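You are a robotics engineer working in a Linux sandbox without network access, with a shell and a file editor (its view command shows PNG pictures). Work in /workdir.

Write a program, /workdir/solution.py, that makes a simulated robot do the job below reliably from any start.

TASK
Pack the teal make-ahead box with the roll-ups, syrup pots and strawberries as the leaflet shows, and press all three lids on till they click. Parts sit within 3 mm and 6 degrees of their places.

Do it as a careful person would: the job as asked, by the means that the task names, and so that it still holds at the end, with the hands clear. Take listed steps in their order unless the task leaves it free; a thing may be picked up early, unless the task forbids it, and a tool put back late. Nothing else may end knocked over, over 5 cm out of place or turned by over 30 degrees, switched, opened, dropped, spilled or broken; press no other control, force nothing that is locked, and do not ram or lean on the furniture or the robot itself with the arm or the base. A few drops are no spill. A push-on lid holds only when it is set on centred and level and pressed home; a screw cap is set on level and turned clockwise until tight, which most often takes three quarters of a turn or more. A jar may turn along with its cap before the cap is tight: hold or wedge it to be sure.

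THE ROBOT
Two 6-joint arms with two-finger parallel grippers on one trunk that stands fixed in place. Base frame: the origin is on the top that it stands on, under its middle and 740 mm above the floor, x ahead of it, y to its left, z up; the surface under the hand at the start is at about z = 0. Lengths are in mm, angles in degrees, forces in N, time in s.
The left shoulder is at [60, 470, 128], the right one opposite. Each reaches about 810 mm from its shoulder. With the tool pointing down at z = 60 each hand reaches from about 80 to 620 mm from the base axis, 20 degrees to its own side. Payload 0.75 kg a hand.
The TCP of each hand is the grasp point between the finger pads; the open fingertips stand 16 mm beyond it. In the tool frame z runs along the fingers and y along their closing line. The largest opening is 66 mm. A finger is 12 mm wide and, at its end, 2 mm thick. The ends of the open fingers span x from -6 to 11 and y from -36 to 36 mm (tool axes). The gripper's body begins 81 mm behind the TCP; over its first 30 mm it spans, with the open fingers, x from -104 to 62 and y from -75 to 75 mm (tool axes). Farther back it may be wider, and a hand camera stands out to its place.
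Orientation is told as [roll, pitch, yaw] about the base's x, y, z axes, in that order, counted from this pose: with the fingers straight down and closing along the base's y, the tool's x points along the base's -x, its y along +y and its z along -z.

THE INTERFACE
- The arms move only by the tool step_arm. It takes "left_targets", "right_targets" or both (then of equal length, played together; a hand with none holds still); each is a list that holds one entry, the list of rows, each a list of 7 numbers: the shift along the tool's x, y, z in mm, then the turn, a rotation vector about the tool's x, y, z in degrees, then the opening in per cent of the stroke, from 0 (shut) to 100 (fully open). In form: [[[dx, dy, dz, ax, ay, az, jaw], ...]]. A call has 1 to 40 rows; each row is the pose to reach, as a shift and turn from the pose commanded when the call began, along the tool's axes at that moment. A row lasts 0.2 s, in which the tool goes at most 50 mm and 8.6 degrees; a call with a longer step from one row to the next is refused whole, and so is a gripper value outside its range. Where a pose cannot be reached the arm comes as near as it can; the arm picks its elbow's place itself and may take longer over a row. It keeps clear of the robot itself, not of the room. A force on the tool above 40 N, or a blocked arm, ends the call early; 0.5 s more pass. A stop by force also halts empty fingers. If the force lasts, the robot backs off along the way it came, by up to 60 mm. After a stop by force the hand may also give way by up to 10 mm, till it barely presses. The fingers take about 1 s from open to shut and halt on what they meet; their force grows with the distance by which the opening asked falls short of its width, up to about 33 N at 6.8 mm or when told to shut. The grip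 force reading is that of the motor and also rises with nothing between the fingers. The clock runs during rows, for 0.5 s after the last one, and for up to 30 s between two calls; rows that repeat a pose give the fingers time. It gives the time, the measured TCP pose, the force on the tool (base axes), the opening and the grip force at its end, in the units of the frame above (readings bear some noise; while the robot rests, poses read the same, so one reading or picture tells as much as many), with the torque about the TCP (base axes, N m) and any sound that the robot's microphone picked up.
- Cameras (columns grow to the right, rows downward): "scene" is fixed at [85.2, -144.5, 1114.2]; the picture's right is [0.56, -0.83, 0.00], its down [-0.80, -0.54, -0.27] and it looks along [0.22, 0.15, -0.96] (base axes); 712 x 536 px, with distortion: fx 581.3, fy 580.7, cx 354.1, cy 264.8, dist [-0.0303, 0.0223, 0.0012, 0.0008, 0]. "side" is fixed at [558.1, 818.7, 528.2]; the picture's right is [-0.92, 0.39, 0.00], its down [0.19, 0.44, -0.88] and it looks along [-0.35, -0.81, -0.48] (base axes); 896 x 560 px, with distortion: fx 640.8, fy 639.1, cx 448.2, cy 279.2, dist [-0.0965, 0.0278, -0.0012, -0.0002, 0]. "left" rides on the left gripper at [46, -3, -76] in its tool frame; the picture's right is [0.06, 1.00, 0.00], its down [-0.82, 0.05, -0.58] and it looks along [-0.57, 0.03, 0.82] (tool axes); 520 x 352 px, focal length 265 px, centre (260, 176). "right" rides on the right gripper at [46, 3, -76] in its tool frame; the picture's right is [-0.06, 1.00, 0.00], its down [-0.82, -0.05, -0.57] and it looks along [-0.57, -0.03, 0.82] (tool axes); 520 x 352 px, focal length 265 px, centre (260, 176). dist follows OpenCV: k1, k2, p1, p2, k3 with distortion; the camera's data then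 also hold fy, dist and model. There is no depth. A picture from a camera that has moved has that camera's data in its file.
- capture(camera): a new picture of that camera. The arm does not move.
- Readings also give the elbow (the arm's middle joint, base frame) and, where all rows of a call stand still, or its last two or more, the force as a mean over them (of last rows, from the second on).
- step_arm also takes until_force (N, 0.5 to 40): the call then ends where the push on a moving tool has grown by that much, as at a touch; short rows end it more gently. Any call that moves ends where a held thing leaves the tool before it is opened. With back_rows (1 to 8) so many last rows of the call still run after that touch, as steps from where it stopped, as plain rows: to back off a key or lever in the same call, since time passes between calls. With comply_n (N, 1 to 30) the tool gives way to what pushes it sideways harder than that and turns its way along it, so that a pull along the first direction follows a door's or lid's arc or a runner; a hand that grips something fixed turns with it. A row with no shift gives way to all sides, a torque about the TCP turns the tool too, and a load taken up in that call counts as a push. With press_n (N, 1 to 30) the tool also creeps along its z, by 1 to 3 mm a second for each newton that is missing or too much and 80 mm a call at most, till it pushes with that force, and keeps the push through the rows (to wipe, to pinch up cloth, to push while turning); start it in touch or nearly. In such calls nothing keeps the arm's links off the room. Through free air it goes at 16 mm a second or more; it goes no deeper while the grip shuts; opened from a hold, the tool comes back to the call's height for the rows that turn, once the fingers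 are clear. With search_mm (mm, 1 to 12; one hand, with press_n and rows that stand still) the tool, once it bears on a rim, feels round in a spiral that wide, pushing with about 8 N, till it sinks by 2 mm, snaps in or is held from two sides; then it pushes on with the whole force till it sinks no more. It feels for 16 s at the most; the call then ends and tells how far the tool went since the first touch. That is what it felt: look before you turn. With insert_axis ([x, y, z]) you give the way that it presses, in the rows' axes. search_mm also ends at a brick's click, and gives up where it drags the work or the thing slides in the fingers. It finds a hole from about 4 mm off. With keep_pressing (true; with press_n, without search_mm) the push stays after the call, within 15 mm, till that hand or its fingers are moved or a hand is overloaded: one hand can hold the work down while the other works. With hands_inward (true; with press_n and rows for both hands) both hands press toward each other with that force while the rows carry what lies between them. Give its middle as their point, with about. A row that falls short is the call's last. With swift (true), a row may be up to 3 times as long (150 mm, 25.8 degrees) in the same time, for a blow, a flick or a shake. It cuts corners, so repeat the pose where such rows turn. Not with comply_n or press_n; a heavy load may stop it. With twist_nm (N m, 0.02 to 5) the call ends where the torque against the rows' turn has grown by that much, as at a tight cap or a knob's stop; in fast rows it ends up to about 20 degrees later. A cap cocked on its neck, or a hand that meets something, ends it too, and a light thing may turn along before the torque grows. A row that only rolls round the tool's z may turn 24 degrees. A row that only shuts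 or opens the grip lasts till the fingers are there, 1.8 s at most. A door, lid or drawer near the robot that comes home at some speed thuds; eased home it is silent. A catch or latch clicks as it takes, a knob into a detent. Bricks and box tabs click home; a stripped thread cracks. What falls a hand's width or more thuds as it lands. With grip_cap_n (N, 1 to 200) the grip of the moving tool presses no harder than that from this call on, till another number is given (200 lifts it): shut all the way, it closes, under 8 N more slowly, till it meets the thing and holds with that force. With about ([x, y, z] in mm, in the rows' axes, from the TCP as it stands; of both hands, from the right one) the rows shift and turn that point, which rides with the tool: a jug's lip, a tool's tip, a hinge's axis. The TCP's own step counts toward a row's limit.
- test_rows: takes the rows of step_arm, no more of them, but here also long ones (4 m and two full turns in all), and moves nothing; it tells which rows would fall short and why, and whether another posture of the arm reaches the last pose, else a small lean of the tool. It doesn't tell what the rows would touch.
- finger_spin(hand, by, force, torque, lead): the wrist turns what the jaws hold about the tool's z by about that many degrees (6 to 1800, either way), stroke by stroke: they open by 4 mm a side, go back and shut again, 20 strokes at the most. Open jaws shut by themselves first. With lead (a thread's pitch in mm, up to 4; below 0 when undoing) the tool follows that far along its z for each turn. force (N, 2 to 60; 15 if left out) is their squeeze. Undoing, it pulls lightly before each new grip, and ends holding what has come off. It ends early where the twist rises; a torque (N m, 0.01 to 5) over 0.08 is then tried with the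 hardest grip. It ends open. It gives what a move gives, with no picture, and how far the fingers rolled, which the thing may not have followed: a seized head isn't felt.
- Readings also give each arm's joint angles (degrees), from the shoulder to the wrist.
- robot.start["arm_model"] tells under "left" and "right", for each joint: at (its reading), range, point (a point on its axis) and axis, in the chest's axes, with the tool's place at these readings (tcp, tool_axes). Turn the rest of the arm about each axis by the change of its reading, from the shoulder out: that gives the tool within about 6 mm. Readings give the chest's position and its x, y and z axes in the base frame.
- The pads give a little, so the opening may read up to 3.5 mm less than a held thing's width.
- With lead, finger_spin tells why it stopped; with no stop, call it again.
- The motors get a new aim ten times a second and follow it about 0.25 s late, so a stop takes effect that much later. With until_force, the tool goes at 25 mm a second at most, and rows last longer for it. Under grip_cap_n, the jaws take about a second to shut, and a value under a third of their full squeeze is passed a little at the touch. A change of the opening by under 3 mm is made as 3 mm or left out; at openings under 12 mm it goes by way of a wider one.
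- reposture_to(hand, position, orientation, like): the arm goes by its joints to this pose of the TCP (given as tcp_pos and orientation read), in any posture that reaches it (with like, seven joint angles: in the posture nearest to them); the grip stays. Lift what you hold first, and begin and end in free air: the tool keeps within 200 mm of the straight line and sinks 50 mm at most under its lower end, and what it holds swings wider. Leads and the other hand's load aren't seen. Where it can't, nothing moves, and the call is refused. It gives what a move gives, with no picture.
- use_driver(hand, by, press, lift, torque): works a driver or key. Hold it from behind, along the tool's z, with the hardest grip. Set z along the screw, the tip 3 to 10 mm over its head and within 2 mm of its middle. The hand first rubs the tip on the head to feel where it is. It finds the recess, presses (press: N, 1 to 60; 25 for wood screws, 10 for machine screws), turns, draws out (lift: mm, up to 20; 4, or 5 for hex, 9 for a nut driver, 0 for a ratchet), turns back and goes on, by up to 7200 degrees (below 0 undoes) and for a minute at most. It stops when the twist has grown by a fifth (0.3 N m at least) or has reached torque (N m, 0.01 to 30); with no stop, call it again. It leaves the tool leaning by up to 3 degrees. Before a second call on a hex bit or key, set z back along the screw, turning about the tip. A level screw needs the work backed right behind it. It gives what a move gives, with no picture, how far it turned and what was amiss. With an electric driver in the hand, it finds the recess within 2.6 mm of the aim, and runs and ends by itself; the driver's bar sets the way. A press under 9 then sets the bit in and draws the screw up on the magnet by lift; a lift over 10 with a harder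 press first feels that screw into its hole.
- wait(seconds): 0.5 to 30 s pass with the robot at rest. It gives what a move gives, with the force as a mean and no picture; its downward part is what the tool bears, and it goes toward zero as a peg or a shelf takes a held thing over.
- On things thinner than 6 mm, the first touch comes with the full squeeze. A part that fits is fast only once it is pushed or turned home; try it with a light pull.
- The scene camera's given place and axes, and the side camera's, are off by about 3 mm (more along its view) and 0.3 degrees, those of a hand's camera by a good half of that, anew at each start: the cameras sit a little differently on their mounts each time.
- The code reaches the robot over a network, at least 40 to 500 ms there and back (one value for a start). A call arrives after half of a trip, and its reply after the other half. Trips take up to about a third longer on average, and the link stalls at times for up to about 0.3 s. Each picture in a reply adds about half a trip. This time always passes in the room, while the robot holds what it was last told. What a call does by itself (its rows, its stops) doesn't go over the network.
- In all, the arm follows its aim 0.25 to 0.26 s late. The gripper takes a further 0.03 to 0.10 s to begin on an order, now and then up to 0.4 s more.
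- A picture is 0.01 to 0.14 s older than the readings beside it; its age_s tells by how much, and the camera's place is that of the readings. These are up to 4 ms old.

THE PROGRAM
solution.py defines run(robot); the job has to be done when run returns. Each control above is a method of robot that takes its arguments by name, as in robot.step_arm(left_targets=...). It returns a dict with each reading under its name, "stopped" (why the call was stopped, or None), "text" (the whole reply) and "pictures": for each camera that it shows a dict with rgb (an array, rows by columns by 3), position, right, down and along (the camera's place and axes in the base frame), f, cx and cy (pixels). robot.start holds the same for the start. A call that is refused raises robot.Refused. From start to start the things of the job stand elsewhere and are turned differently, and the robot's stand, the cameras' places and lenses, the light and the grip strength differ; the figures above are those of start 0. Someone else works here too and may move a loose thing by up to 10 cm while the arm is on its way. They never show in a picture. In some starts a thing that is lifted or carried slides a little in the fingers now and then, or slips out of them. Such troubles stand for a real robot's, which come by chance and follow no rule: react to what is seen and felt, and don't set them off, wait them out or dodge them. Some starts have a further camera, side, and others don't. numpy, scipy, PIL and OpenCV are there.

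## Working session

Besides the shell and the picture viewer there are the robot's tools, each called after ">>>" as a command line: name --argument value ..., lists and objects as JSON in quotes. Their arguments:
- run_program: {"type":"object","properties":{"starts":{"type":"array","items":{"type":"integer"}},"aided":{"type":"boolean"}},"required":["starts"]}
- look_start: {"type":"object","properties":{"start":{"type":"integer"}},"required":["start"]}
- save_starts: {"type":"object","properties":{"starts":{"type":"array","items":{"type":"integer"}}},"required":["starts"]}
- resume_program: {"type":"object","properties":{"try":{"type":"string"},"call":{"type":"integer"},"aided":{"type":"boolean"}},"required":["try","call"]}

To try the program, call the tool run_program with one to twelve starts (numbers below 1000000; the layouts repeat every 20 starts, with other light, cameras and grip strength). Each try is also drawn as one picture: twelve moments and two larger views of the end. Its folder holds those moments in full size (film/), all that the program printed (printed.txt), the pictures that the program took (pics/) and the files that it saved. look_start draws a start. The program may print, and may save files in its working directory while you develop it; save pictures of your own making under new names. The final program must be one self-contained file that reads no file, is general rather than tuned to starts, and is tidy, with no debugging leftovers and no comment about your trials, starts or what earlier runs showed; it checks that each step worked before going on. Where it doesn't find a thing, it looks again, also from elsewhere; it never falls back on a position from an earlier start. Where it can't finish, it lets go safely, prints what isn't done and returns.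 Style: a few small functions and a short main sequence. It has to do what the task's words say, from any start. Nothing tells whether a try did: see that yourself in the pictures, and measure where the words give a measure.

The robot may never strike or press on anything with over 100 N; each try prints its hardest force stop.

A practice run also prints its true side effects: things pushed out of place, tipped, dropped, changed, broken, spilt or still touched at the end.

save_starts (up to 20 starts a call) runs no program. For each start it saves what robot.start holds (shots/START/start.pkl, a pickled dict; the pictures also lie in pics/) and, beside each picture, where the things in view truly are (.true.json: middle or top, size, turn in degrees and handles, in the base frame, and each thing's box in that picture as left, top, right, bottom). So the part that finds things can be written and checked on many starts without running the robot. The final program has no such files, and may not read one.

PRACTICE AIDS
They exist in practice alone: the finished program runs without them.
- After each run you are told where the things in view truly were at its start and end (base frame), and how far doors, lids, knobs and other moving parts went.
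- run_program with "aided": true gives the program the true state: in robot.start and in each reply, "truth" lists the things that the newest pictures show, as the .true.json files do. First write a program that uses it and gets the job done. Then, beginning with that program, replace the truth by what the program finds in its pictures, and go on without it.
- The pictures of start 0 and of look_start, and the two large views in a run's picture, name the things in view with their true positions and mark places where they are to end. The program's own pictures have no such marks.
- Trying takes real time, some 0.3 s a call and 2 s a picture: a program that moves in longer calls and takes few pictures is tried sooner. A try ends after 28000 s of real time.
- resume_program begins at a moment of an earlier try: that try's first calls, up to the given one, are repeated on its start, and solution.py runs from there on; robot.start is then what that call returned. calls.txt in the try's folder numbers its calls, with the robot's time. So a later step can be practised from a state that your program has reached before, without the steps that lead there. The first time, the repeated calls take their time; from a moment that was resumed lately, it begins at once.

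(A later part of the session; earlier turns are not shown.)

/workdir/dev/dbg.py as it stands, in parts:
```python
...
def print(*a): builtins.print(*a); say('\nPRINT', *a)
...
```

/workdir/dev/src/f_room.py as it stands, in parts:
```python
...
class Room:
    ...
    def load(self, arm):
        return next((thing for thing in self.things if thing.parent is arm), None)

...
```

```bash
cd /workdir; ls; ls runs | tail; ls runs/016*; sed 's/ ERR([^)]*)//g' runs/016*/trace.txt | cut -c1-260 | tail -150
```

```text
dev
pics
runs
shots
solution.py
start0
w
014_start23
014_start24
014_start25
014_start26
014_start27
014_start28
014_start29
014_start30
015_start40
016_start40
calls.txt
film
film.png
log.pkl
pics
printed.txt
solution.py
trace.txt
-- carry roll-up left
  #193 t=289 l (132.1 57.9 88.3 | 89.5 tilt 14.1) o21.2 F[-0.4, -0.6, -1.8] g3.9    miss [0.2 0.1 0. ]
  #194 t=290 l (133.3 55.9 89.9 | 89.9 tilt 13.9) o21.2 F[0.3, 0.5, -0.9] g4.4    miss [ 1.1 -1.   1.7]
LOOK 74 #195 right 0.4s: box <0.95/0.91/0 0.95/0.90/0>; rack; roll-up; roll-up; roll-up; long divider; short divider; roll-up <0.80/0.78/2 0.83/0.82/1>
LOOK 75 #196 left 0.3s: box <1.00/0.96/0 1.00/0.96/0>; rack; pot lid; roll-up <0.68/0.68/0 0.71/0.71/1>
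  #197 t=293 l (132.7 57.6 49.8 | 89.9 tilt 14.0) o21.2 F[0.0, -1.2, 0.4] g3.5    miss [ 0.6  0.7 -0.5]
  #198 t=295 l (133.0 57.3 40.7 | 89.8 tilt 14.0) o21.2 F[0.7, -0.3, 1.2] g4.2    miss [0.9 0.4 0.4]
LOOK 76 #199 right 0.4s: box <0.95/0.91/0 0.94/0.90/0>; rack; roll-up; roll-up; roll-up; long divider; short divider; roll-up NO <0.25/0.27/0 0.26/0.27/0>
LOOK 77 #200 left 0.2s: box <1.00/0.85/0 1.00/0.89/0>; rack; long divider; roll-up NO <0.31/0.31/0 0.31/0.31/1>
PRINT Setback: the roll-up is not where it was

-- recover
  #201 t=297 l (132.8 57.6 40.1 | 89.8 tilt 14.1) o21.2 F[-0.2, -0.2, 0.0] g3.7   
-- carry roll-up left
  #202 t=299 l (131.8 58.0 88.2 | 89.8 tilt 14.2) o21.2 F[-1.0, -0.1, -3.1] g4.0    miss [-1.   0.4 -0.1]
  #203 t=300 l (132.6 57.7 89.4 | 89.5 tilt 14.0) o21.2 F[-0.3, 1.1, -0.4] g4.1    miss [0.5 0.8 1.1]
LOOK 78 #204 right 0.4s: box <0.97/0.92/0 0.98/0.92/0>; rack; roll-up; roll-up; roll-up; long divider; short divider; roll-up <0.78/0.78/0 0.81/0.81/0>
LOOK 79 #205 left 0.3s: box <1.00/0.97/1 1.00/0.97/0>; rack; pot lid; roll-up <0.68/0.68/0 0.74/0.74/1>
  #206 t=303 l (131.9 56.4 49.9 | 89.5 tilt 14.0) o21.2 F[0.4, -1.4, 1.3] g4.1    miss [-0.2 -0.6 -0.4]
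  #207 t=304 l (131.8 56.7 39.5 | 89.5 tilt 14.2) o21.2 F[0.9, -1.5, 1.0] g4.1    miss [-0.3 -0.2 -0.8]
LOOK 80 #208 right 0.4s: box <0.93/0.90/0 0.96/0.91/0>; rack; roll-up; roll-up; roll-up; long divider; short divider; roll-up NO <0.36/0.36/0 0.30/0.30/0>
LOOK 81 #209 left 0.2s: box <1.00/0.84/0 1.00/0.89/0>; rack; long divider; roll-up NO <0.30/0.30/0 0.50/0.50/7>
PRINT Setback: the roll-up is not where it was

-- recover
  #210 t=306 l (131.3 57.0 38.8 | 89.5 tilt 14.2) o21.2 F[0.1, -0.9, -0.3] g4.2   
-- carry roll-up left
  #211 t=308 l (130.8 56.9 88.3 | 89.6 tilt 14.4) o21.2 F[-0.3, -0.1, -2.4] g4.1    miss [-0.5 -0.1 -0. ]
  #212 t=310 l (131.4 56.5 88.8 | 89.7 tilt 14.1) o21.2 F[1.2, -2.7, -0.5] g4.7    miss [-0.7 -0.5  0.6]
LOOK 82 #213 right 0.4s: box <0.95/0.90/0 0.97/0.91/0>; rack; roll-up; roll-up; roll-up; long divider; short divider; roll-up <0.79/0.79/1 0.83/0.82/1>
LOOK 83 #214 left 0.2s: box <1.00/0.97/0 1.00/0.97/0>; rack; pot lid; roll-up <0.66/0.66/0 0.72/0.72/1> d[-2.3 -0.2  0.3  0.  -3.  -0.8]
  #215 t=313 l (131.3 59.9 49.9 | 90.6 tilt 14.3) o21.2 F[0.5, 0.1, 0.5] g3.7    miss [-0.6  0.3 -0.1]
  #216 t=314 l (132.4 59.5 40.0 | 90.4 tilt 14.1) o21.2 F[0.1, -0.9, 1.1] g3.9    miss [ 0.5 -0.1  0.1]
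LOOK 84 #217 right 0.4s: box <0.93/0.90/0 0.93/0.90/0>; rack; roll-up; roll-up; roll-up; long divider; short divider; roll-up NO <0.43/0.43/0 0.44/0.44/0>
LOOK 85 #218 left 0.2s: box <1.00/0.88/0 1.00/0.91/0>; rack; long divider; roll-up NO <0.34/0.34/0 0.35/0.35/0>
PRINT Setback: the roll-up is not where it was

-- recover
  #219 t=316 l (132.1 60.1 38.9 | 90.4 tilt 14.2) o21.2 F[0.7, -1.2, 0.6] g4.7   
-- carry roll-up left
  #220 t=318 l (131.5 60.3 87.8 | 90.4 tilt 14.4) o21.2 F[-0.2, 0.4, -2.3] g4.1    miss [-0.6  0.2 -0.3]
  #221 t=319 l (131.8 60.0 88.3 | 90.4 tilt 14.3) o21.2 F[-2.0, 0.5, -2.1] g4.3    miss [-0.1  0.4  0.3]
LOOK 86 #222 right 0.4s: box <0.96/0.92/0 0.95/0.91/0>; rack; roll-up; roll-up; roll-up; long divider; short divider; roll-up <0.75/0.74/4 0.82/0.81/1> d[ 2.6  0.1 -0.8  0.1  4.1  1.1]
LOOK 87 #223 left 0.3s: box <1.00/0.97/0 1.00/0.97/0>; rack; pot lid; roll-up <0.71/0.71/1 0.74/0.74/1>
  #224 t=323 l (132.2 57.1 50.9 | 89.2 tilt 13.8) o21.2 F[0.3, 2.6, 0.2] g4.0    miss [0.1 0.1 0.3]
  #225 t=324 l (130.9 57.3 40.0 | 89.0 tilt 14.3) o21.2 F[-0.2, 0.1, 0.9] g4.8    miss [-1.2  0.3 -0.6]
LOOK 88 #226 right 0.4s: box <0.96/0.92/0 0.94/0.91/0>; rack; roll-up; roll-up; roll-up; long divider; short divider; roll-up NO <0.42/0.42/0 0.44/0.43/0>
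LOOK 89 #227 left 0.2s: box <1.00/0.87/0 1.00/0.91/0>; rack; long divider; roll-up <0.49/0.49/9 0.56/0.56/3> d[-1.4 -0.7  3.5  0.  -6.9 -1.6]
-- insert roll-up left
  #228 t=326 l (131.6 58.8 34.5 | 91.1 tilt 15.4) o21.2 F[1.2, -3.5, -0.7] g4.3    miss [ 0.2 -0.2 -0.5]
  #229 t=328 l (132.4 58.4 28.1 | 91.3 tilt 15.3) o21.2 F[-0.1, 3.2, 8.8] g3.1    miss [ 1.  -0.6  3. ]
LOOK 90 #230 right 0.3s: box; rack; roll-up; roll-up; roll-up; long divider; short divider; roll-up NO <0.32/0.32/1 0.40/0.40/1>
LOOK 91 #231 left 0.2s: box; rack; long divider; roll-up NO <0.01/0.01/0 0.21/0.21/3>
PRINT Setback: the roll-up is not where it was

-- recover
  #232 t=330 l (132.3 58.0 28.0 | 91.4 tilt 15.3) o21.2 F[-0.2, 2.0, 9.5] g3.3   
-- carry roll-up left
  #233 t=332 l (132.4 57.7 84.4 | 91.4 tilt 15.3) o21.2 F[-1.0, -0.3, -1.1] g3.9    miss [ 0.1 -0.3 -0.9]
  #234 t=333 l (132.2 58.3 84.9 | 91.0 tilt 15.4) o21.2 F[1.2, -1.0, -2.1] g4.2    miss [ 0.8 -0.6 -0.1]
LOOK 92 #235 right 0.4s: box <0.94/0.90/0 0.95/0.91/0>; rack; roll-up; roll-up; roll-up; long divider; short divider; roll-up <0.59/0.59/3 0.67/0.67/2> d[ 0.7  0.5 -3.  -0.   1.5  0.4]
LOOK 93 #236 left 0.3s: box <1.00/0.98/0 1.00/0.98/0>; rack; pot lid; roll-up <0.68/0.68/2 0.70/0.69/1> d[ 0.5  0.2 -0.6 -0.1 -1.2  0. ]
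  #237 t=336 l (132.4 57.7 50.3 | 90.8 tilt 15.0) o21.2 F[-0.4, -1.2, 0.2] g4.3    miss [ 0.2 -0.  -0.4]
  #238 t=337 l (132.6 57.8 41.5 | 90.7 tilt 15.0) o21.2 F[-0.5, -0.2, 0.9] g4.0    miss [0.5 0.1 0.8]
LOOK 94 #239 right 0.4s: box <0.95/0.91/1 0.96/0.91/0>; rack; roll-up; roll-up; roll-up; long divider; short divider; roll-up <0.60/0.60/0 0.62/0.62/0>
LOOK 95 #240 left 0.2s: box <1.00/0.91/0 1.00/0.92/0>; rack; long divider; roll-up NO <0.33/0.33/0 0.51/0.50/6>
-- insert roll-up left
  #241 t=340 l (131.7 57.8 38.3 | 90.2 tilt 15.3) o21.2 F[0.6, -1.4, 1.2] g3.8    miss [-0.4  0.  -0.2]
  #242 t=341 l (131.4 58.2 28.4 | 90.2 tilt 15.4) o21.2 F[0.2, -0.3, 1.2] g3.9    miss [-0.7  0.5 -0.1]
LOOK 96 #243 right 0.3s: box; rack; roll-up; roll-up; roll-up; long divider; short divider; roll-up NO <0.38/0.38/0 0.37/0.37/0>
LOOK 97 #244 left 0.2s: box; rack; long divider; roll-up NO <0.20/0.20/0 0.23/0.23/1>
PRINT Setback: the roll-up is not where it was

-- recover
  #245 t=343 l (131.3 58.1 28.3 | 90.4 tilt 15.5) o21.2 F[0.4, 0.2, 3.3] g4.0   
-- carry roll-up left
  #246 t=346 l (130.6 58.5 88.3 | 90.5 tilt 15.7) o21.2 F[0.5, -0.2, -2.6] g4.7    miss [-0.7  0.5 -0.2]
  #247 t=347 l (131.8 57.7 89.8 | 90.5 tilt 15.4) o21.2 F[-0.7, 2.7, -1.3] g4.4    miss [-0.3 -0.   1.2]
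LOOK 98 #248 right 0.5s: box <0.93/0.90/0 0.94/0.91/0>; rack; roll-up; roll-up; roll-up; long divider; short divider; roll-up <0.83/0.82/1 0.85/0.84/0>
LOOK 99 #249 left 0.3s: box <1.00/0.98/0 1.00/0.99/0>; rack; pot lid; roll-up <0.71/0.71/0 0.73/0.72/1>
  #250 t=350 l (131.4 58.1 49.5 | 90.4 tilt 15.4) o21.2 F[0.7, -0.4, 0.4] g3.7    miss [-0.6  0.4 -1.2]
  #251 t=351 l (131.7 57.5 40.4 | 90.4 tilt 15.4) o21.2 F[-0.1, -0.3, 0.6] g4.7    miss [-0.3 -0.2 -0.3]
LOOK 100 #252 right 0.4s: box <0.94/0.90/1 0.94/0.91/0>; rack; roll-up; roll-up; roll-up; long divider; short divider; roll-up <0.64/0.63/0 0.66/0.65/0>
LOOK 101 #253 left 0.3s: box <1.00/0.91/0 1.00/0.90/0>; rack; long divider; roll-up <0.33/0.33/0 0.58/0.56/5> d[-1.4 -0.9  4.5 -0.2 -7.9 -1.7]
-- insert roll-up left
  #254 t=354 l (131.6 59.5 34.0 | 92.3 tilt 19.9) o21.2 F[1.9, -3.6, -1.3] g3.9    miss [ 0.6 -0.1 -0.1]
  #255 t=356 l (131.5 59.3 28.4 | 92.8 tilt 20.3) o20.9 F[0.7, 4.2, 12.9] g3.1    miss [ 0.4 -0.4  4.4]
LOOK 102 #256 right 0.4s: box; rack; roll-up; roll-up; roll-up; long divider; short divider; roll-up <0.47/0.47/1 0.71/0.71/1> d[-0.4  0.4 -2.2  0.1  1.8  0.4]
LOOK 103 #257 left 0.2s: box; rack; long divider; roll-up NO <0.23/0.25/1 0.26/0.26/2>
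  #258 t=358 l (131.2 57.8 28.6 | 92.3 tilt 19.2) o20.9 F[-3.0, 6.9, 10.4] g2.6    miss [-0.3 -2.   6.3]
-- let_go roll-up left
  #259 t=359 l (132.9 56.8 29.5 | 91.6 tilt 19.1) o30.2 F[0.8, 5.5, 10.8] g0.0   
  #260 t=362 l (146.9 69.2 83.2 | 91.8 tilt 18.9) o31.9 F[-0.3, 0.5, -2.1] g0.0    miss [ 0.1 -0.3 -0.6]
-- approach roll-up left
  #261 t=366 r (249.1 -490.7 246.9 | -130.2 tilt 0.8) o66.1 F[-0.5, 1.1, -2.4] g0.1    miss [-0.9 -0.7 -3.1]
  #262 t=367 l (161.1 87.4 138.1 | 89.8 tilt 14.1) o65.8 F[-2.6, 2.6, -0.3] g0.0    miss [0.7 0.  0.5]
LOOK 104 #263 left 0.4s: box; rack NO <0.93/0.78/36>; pot lid; long divider; short divider; roll-up NO <0.40/0.39/1 0.47/0.47/1 0.46/0.46/1>
PRINT Setback: the roll-up is not where it was

-- recover
  #264 t=372 l (251.0 490.2 246.3 | 129.6 tilt 1.1) o65.8 F[-1.5, -0.6, -1.6] g0.0    miss [ 1.   0.2 -3.7]
  #265 t=376 r (173.3 -39.2 215.1 | -67.6 tilt 6.3) o66.1 F[-0.9, -3.2, -2.0] g0.1    miss [-0.5  0.8 -3.1]
LOOK 105 #266 right 1.1s: box; rack; long divider; short divider; SOUGHT roll-up MISSING
  #267 t=378 l (249.9 490.0 250.5 | 130.5 tilt 0.1) o65.8 F[-0.1, 0.5, -0.7] g0.0    miss [-0.1  0.   0.5]
  #268 t=382 r (248.8 -490.8 248.4 | -130.0 tilt 0.4) o66.1 F[-1.5, 0.4, -2.0] g0.0    miss [-1.2 -0.8 -1.6]
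LOOK 106 #269 scene 0.9s: SOUGHT roll-up MISSING
  #270 t=386 l (219.0 213.3 216.0 | 81.4 tilt 6.3) o65.8 F[-1.9, 1.8, -1.7] g0.0    miss [-0.  -0.5 -1.4]
LOOK 107 #271 left 1.0s: box; rack; roll-up; roll-up; pot lid; pot lid; strawberry; long divider; short divider; SOUGHT roll-up MISSING
  #272 t=391 r (121.7 -177.3 217.3 | -141.1 tilt 7.3) o66.1 F[-0.3, -1.9, -1.2] g0.1    miss [ 1.3  0.2 -1. ]
LOOK 108 #273 right 0.9s: box NO <0.52/0.63/7>; rack; roll-up; roll-up; roll-up; long divider; short divider; SOUGHT roll-up MISSING
  #274 t=395 l (311.2 190.8 218.3 | 131.4 tilt 6.9) o65.8 F[-1.6, 0.9, -1.6] g0.0    miss [-1.  -0.   0.8]
LOOK 109 #275 left 1.0s: box NO <0.54/0.62/1>; rack; roll-up; roll-up; roll-up; long divider; short divider; SOUGHT roll-up MISSING
  #276 t=399 l (243.7 435.5 215.1 | 67.0 tilt 7.5) o65.8 F[1.9, -0.4, 0.6] g0.1    miss [-0.1 -0.5 -2.4]
LOOK 110 #277 left 1.2s: box; rack; roll-up; roll-up; pot lid; pot lid; strawberry; strawberry; long divider; short divider; syrup pot; syrup pot; SOUGHT roll-up MISSING
  #278 t=403 r (311.7 -190.2 217.1 | -132.0 tilt 6.9) o66.1 F[-1.6, -2.5, -1.6] g0.2    miss [-1.1 -0.3 -1.2]
LOOK 111 #279 right 0.9s: box NO <0.43/0.72/0>; box lid; roll-up; roll-up; long divider; short divider; SOUGHT roll-up MISSING
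  #280 t=408 l (283.6 383.1 216.9 | 157.7 tilt 7.1) o65.8 F[-1.4, 1.0, -0.7] g0.0    miss [ 0.1  0.6 -0.6]
LOOK 112 #281 left 0.9s: box; roll-up; roll-up; roll-up; strawberry; strawberry; syrup pot; syrup pot; roll-up d[-3.3  0.   0.   0.   0.  -0. ]; SOUGHT roll-up (209.2 204.1 12.8 | 89.7 tilt 0.0)
-- approach roll-up left
  #282 t=413 r (205.8 -136.4 210.4 | -70.0 tilt 31.5) o66.1 F[0.4, -0.2, 1.1] g0.1    miss [ 1.6 -1.1 -1.5]
  #283 t=417 l (182.6 238.0 125.5 | 90.0 tilt 14.1) o65.8 F[-0.1, 0.3, 0.7] g0.0    miss [ 1.6  1.8 -0.6]
LOOK 113 #284 left 0.4s: box; rack NO <0.40/0.41/0>; roll-up; roll-up; strawberry; strawberry; long divider; short divider; roll-up NO <0.40/0.38/0 0.40/0.39/0 0.39/0.38/0>
PRINT Setback: the roll-up is not where it was

-- recover
  #285 t=420 l (279.6 280.6 218.6 | 49.2 tilt 7.0) o65.8 F[-1.3, 1.1, -2.1] g0.0    miss [-0.7 -1.4  1.1]
LOOK 114 #286 left 1.0s: box; rack NO <0.51/0.47/1>; roll-up; roll-up; pot lid; strawberry; strawberry; long divider; short divider; SOUGHT roll-up MISSING
  #287 t=425 l (250.5 490.6 248.1 | 129.8 tilt 0.6) o65.8 F[-0.6, -0.1, -0.8] g0.1    miss [ 0.5  0.6 -1.9]
  #288 t=429 r (250.8 -490.6 247.9 | -129.7 tilt 1.0) o66.1 F[-2.3, 0.4, -2.0] g0.0    miss [ 0.8 -0.6 -2.1]
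LOOK 115 #289 scene 0.9s: SOUGHT roll-up MISSING
  #290 t=433 l (220.3 213.8 217.1 | 81.4 tilt 6.8) o65.8 F[-0.8, 0.7, -1.5] g0.1    miss [ 1.3  0.  -0.4]
LOOK 116 #291 left 1.1s: box; rack; roll-up; roll-up; pot lid; pot lid; strawberry; long divider; short divider; SOUGHT roll-up MISSING
  #292 t=437 l (243.1 436.3 216.2 | 67.0 tilt 7.2) o65.8 F[0.7, -0.3, 0.3] g0.0    miss [-0.7  0.4 -1.3]
LOOK 117 #293 left 1.0s: box; rack NO <0.54/0.53/1>; roll-up; roll-up; pot lid; pot lid; strawberry; strawberry; long divider; short divider; syrup pot; syrup pot; SOUGHT roll-up MISSING
  #294 t=441 l (312.8 191.2 217.1 | 131.8 tilt 6.8) o65.8 F[-1.2, 1.7, -1.0] g0.0    miss [ 0.6  0.4 -0.3]
LOOK 118 #295 left 0.9s: box; rack; roll-up; roll-up; roll-up; long divider; short divider; SOUGHT roll-up MISSING
  #296 t=445 l (282.6 379.6 217.2 | 157.8 tilt 6.9) o65.8 F[2.6, -1.1, 0.2] g0.0    miss [-0.8 -2.9 -0.3]
LOOK 119 #297 left 1.0s: box; roll-up; roll-up; roll-up; strawberry; strawberry; syrup pot; syrup pot; roll-up d[-3.1  0.   0.  -0.   0.  -0. ]; SOUGHT roll-up (209.6 204.0 12.8 | 89.7 tilt 0.0)
-- approach roll-up left
  #298 t=450 r (206.1 -135.5 208.9 | -70.1 tilt 31.3) o66.1 F[-1.2, -2.9, -0.4] g0.0    miss [ 1.7  0.2 -3. ]
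  #299 t=454 l (183.1 238.4 125.5 | 89.8 tilt 14.2) o65.8 F[-0.1, -1.8, 1.4] g0.0    miss [ 1.6  2.2 -0.6]
LOOK 120 #300 left 0.4s: box; rack; roll-up; roll-up; strawberry; strawberry; long divider; short divider; roll-up NO <0.40/0.38/0 0.39/0.38/0 0.39/0.38/0>
PRINT Setback: the roll-up is not where it was

-- recover
PRINT Stopped: the roll-up could not be put in place

  #301 t=457 l (250.3 491.3 247.2 | 129.9 tilt 0.8) o65.8 F[-1.1, 0.4, -1.9] g0.1    miss [ 0.3  1.3 -2.8]
  #302 t=462 r (249.5 -491.1 249.4 | -130.0 tilt 0.7) o66.1 F[-1.7, 0.0, -1.7] g0.1    miss [-0.5 -1.1 -0.6]
PRINT Not done: roll-up, roll-up, roll-up, roll-up, syrup pot, syrup pot, pot lid, pot lid, strawberry, strawberry, box lid
```

```bash
cd /workdir; cat dev/lv.py dev/replay.py; ls shots/0 shots/0/pics; python3 -c "
import json,glob
for f in sorted(glob.glob('shots/0/pics/*scene*true.json')):
    d=json.load(open(f)); 
    for t in (d['things'] if isinstance(d,dict) else d): print(t)
"
```

```text
"""lv.py RUN n,n,n cols scale [raw] [crop=x,y,w,h]  : overlays of logged looks (turned upright)"""
import sys, pickle, glob
import numpy as np, cv2
np.set_printoptions(precision=2, suppress=True, linewidth=220)
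for f in sorted(glob.glob('/workdir/dev/src/*.py')): exec(compile(open(f).read(), f, 'exec'))
KIND = {k.name: k for k in list(globals().values()) if isinstance(k, Kind)}
def loadlog(run): return pickle.load(open(glob.glob(f'/workdir/runs/{run}*/log.pkl')[0], 'rb'))
def looks(run): return {l['n']: l for l in loadlog(run) if l['kind'] == 'look'}
def picture(l): return {**l['pic'], 'rgb': cv2.imdecode(l['png'], 1)[:, :, ::-1].copy()}
def tile(ims, cols, out='/workdir/w/s.png'):
    ims = list(ims); h = max(i.shape[0] for i in ims); w = max(i.shape[1] for i in ims)
    ims = [np.pad(i, ((0, h - i.shape[0]), (0, w - i.shape[1]), (0, 0))) for i in ims]
    while len(ims) % cols: ims.append(np.zeros_like(ims[0]))
    cv2.imwrite(out, np.vstack([np.hstack(ims[i:i + cols]) for i in range(0, len(ims), cols)]))
def coversof(l):
    back = inv(l['cam']); c = [(KIND[n].shape, back @ T, .7) for n, T, *_ in l['things']]
    return c + [(Shape(both_fingers(FINGER, a[1]) + HAND, 3), back @ a[0], 1.) for a in l['arms'].values()]
def overlay(l, scale=1.5, raw=False, gamma=.8, crop=None):
    v = View(picture(l)); src = picture(l)['rgb'] if l['name'] != 'scene' else v.image
    im = cv2.resize((255 * np.clip(src / 255, 0, 1) ** gamma).astype(np.uint8)[:, :, ::-1], None, fx=scale, fy=scale, interpolation=cv2.INTER_CUBIC)
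    if not raw:
        cov = coversof(l); oks = [t[3] for t in l['things']] + ['f', 'f']
        for k, (sh, T, _) in enumerate(cov):
            o = Outline(v, sh, T, cov[:k] + cov[k + 1:]); col = {True: (0, 255, 0), False: (0, 0, 255), None: (255, 128, 0), 'f': (255, 0, 255)}[oks[k] if oks[k] in (None, 'f') else bool(oks[k])]
            for p in o.pixels: cv2.circle(im, tuple(np.round(((p + .5) * scale - .5) * 4).astype(int)), 3, col, -1, shift=2)
    if l['name'] != 'scene': im = im[::-1, ::-1].copy()
    if crop: x, y, w, h = (int(c * scale) for c in crop); im = im[y:y + h, x:x + w].copy()
    cv2.putText(im, f"{l['n']} {l['name']}", (5, 20), 0, .7, (0, 255, 255), 2)
    return im
if __name__ == '__main__':
    L = looks(sys.argv[1]); ns = [n for part in sys.argv[2].split(',') for n in range(int(part.split('-')[0]), int(part.split('-')[-1]) + 1)]
    crop = [list(map(int, a[5:].split(','))) for a in sys.argv if a.startswith('crop=')]; g = [float(a[2:]) for a in sys.argv if a.startswith('g=')]
    tile([overlay(L[n], float(sys.argv[4]), 'raw' in sys.argv, g[0] if g else .8, crop[0] if crop else None) for n in ns if n in L], int(sys.argv[3]))
"""replay.py RUN [maxcall]: runs the current source against a logged try (commands are ignored)."""
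import sys, os, glob, pickle
import numpy as np, cv2
os.environ.setdefault('TRACE','/workdir/w/trace.txt'); os.environ.setdefault('LOG','/workdir/w/log.pkl')
for f in sorted(glob.glob('/workdir/dev/src/*.py'))+['/workdir/dev/dbg.py']: exec(compile(open(f).read(), f, 'exec'))
def unpacked(r):
    r=dict(r); r['pictures']={n:{**p,'rgb':cv2.imdecode(p['rgb'],1)[:,:,::-1].copy()} for n,p in r['pictures'].items()}; return r
class End(BaseException): pass
class Replay:
    Refused=KeyError
    def __init__(s, run, last=10**9):
        log=pickle.load(open(glob.glob(f'/workdir/runs/{run}*/log.pkl')[0],'rb'))
        s.start=unpacked(log[0]['r']); s.calls=[l for l in log if l['kind'] in('step','capture')][:last]; s.k=0; s.last=s.start
    def step_arm(s, **k):
        if s.k>=len(s.calls): raise End
        c=s.calls[s.k]
        if c['kind']=='step' and [a for a in k if 'targets' in a][0] in c['k']: s.last=unpacked(c['r']); s.k+=1
        return s.last
    def capture(s, camera):
        while s.k<len(s.calls) and s.calls[s.k]['kind']!='capture': s.last=unpacked(s.calls[s.k]['r']); s.k+=1
        if s.k>=len(s.calls) or s.calls[s.k]['camera']!=camera: raise End
        s.k+=1; return unpacked(s.calls[s.k-1]['r'])
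if __name__=='__main__':
    try: run(Replay(sys.argv[1], int(sys.argv[2]) if len(sys.argv)>2 else 10**9))
    except End: pass
shots/0:
pics
start.pkl

shots/0/pics:
000_left.json
000_left.png
000_left.true.json
000_right.json
000_right.png
000_right.true.json
000_scene.json
000_scene.png
000_scene.true.json
000_side.json
000_side.png
000_side.true.json
{'name': 'make-ahead box', 'centre': [344.0, -11.0, 28.0], 'size': [230.0, 186.0, 56.0], 'yaw': -83.0, 'tilt': 0, 'foot_top_z': [0.0, 56.0], 'box': [297, 205, 447, 344]}
{'name': 'long divider', 'centre': [283.0, -260.0, 27.0], 'size': [177.0, 12.0, 46.0], 'yaw': -90.0, 'tilt': 0, 'foot_top_z': [4.0, 50.0], 'box': [424, 344, 437, 357]}
{'name': 'short divider', 'centre': [243.0, -225.0, 27.0], 'size': [100.0, 4.0, 46.0], 'yaw': -90.0, 'tilt': 0, 'foot_top_z': [4.0, 50.0], 'box': [414, 364, 438, 383]}
{'name': 'roll-up rack', 'centre': [395.0, 359.0, 24.0], 'size': [108.0, 172.0, 40.0], 'yaw': 87.0, 'tilt': 0, 'foot_top_z': [4.0, 45.0], 'box': [192, 119, 284, 206]}
{'name': 'french toast roll-up', 'centre': [484.0, 225.0, 22.0], 'size': [95.0, 25.0, 26.0], 'yaw': -90.0, 'tilt': 6, 'foot_top_z': [8.0, 36.0], 'box': [293, 142, 336, 176]}
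{'name': 'french toast roll-up', 'centre': [428.0, 225.0, 22.0], 'size': [95.0, 25.0, 26.0], 'yaw': -90.0, 'tilt': 6, 'foot_top_z': [8.0, 36.0], 'box': [276, 163, 321, 196]}
{'name': 'french toast roll-up', 'centre': [372.0, 225.0, 22.0], 'size': [95.0, 25.0, 26.0], 'yaw': -90.0, 'tilt': 6, 'foot_top_z': [8.0, 36.0], 'box': [260, 183, 304, 217]}
{'name': 'french toast roll-up', 'centre': [316.0, 225.0, 22.0], 'size': [95.0, 25.0, 26.0], 'yaw': -90.0, 'tilt': 6, 'foot_top_z': [8.0, 36.0], 'box': [244, 204, 289, 239]}
{'name': 'syrup pot', 'centre': [260.0, 410.0, 21.0], 'size': [42.0, 42.0, 33.0], 'yaw': -90.0, 'tilt': 0, 'foot_top_z': [4.0, 37.0], 'box': [164, 185, 188, 207]}
{'name': 'garnish strawberry', 'centre': [253.0, 260.0, 21.0], 'size': [43.0, 33.0, 32.0], 'yaw': -90.0, 'tilt': 0, 'foot_top_z': [5.0, 37.0], 'box': [222, 227, 243, 248]}
{'name': 'syrup pot', 'centre': [260.0, 335.0, 21.0], 'size': [42.0, 42.0, 33.0], 'yaw': -90.0, 'tilt': 0, 'foot_top_z': [5.0, 38.0], 'box': [193, 202, 217, 226]}
{'name': 'garnish strawberry', 'centre': [253.0, 185.0, 21.0], 'size': [43.0, 33.0, 32.0], 'yaw': -90.0, 'tilt': 0, 'foot_top_z': [5.0, 37.0], 'box': [253, 248, 273, 268]}
{'name': 'syrup pot lid', 'centre': [132.0, -285.0, 5.0], 'size': [48.0, 48.0, 10.0], 'yaw': 85.0, 'tilt': 0, 'foot_top_z': [0.0, 11.0], 'box': [419, 437, 446, 465]}
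{'name': 'syrup pot lid', 'centre': [264.0, -447.0, 9.0], 'size': [48.0, 48.0, 10.0], 'yaw': -79.0, 'tilt': 0, 'foot_top_z': [4.0, 15.0], 'box': [531, 427, 560, 455]}
{'name': 'make-ahead box lid', 'centre': [415.0, -315.0, 18.0], 'size': [237.0, 193.0, 27.0], 'yaw': -90.0, 'tilt': 0, 'foot_top_z': [4.0, 31.0], 'box': [459, 259, 602, 411]}
{'name': 'make-ahead box leaflet', 'centre': [630.0, -10.0, 133.0], 'size': [420.0, 193.0, 265.0], 'yaw': -90.0, 'tilt': 0, 'foot_top_z': [0.0, 265.0], 'box': [339, 18, 599, 258]}
```

```bash
cd /workdir; python3 dev/lv.py 016 74-77,96,97 2 1.4
```

```text
(no output)
```

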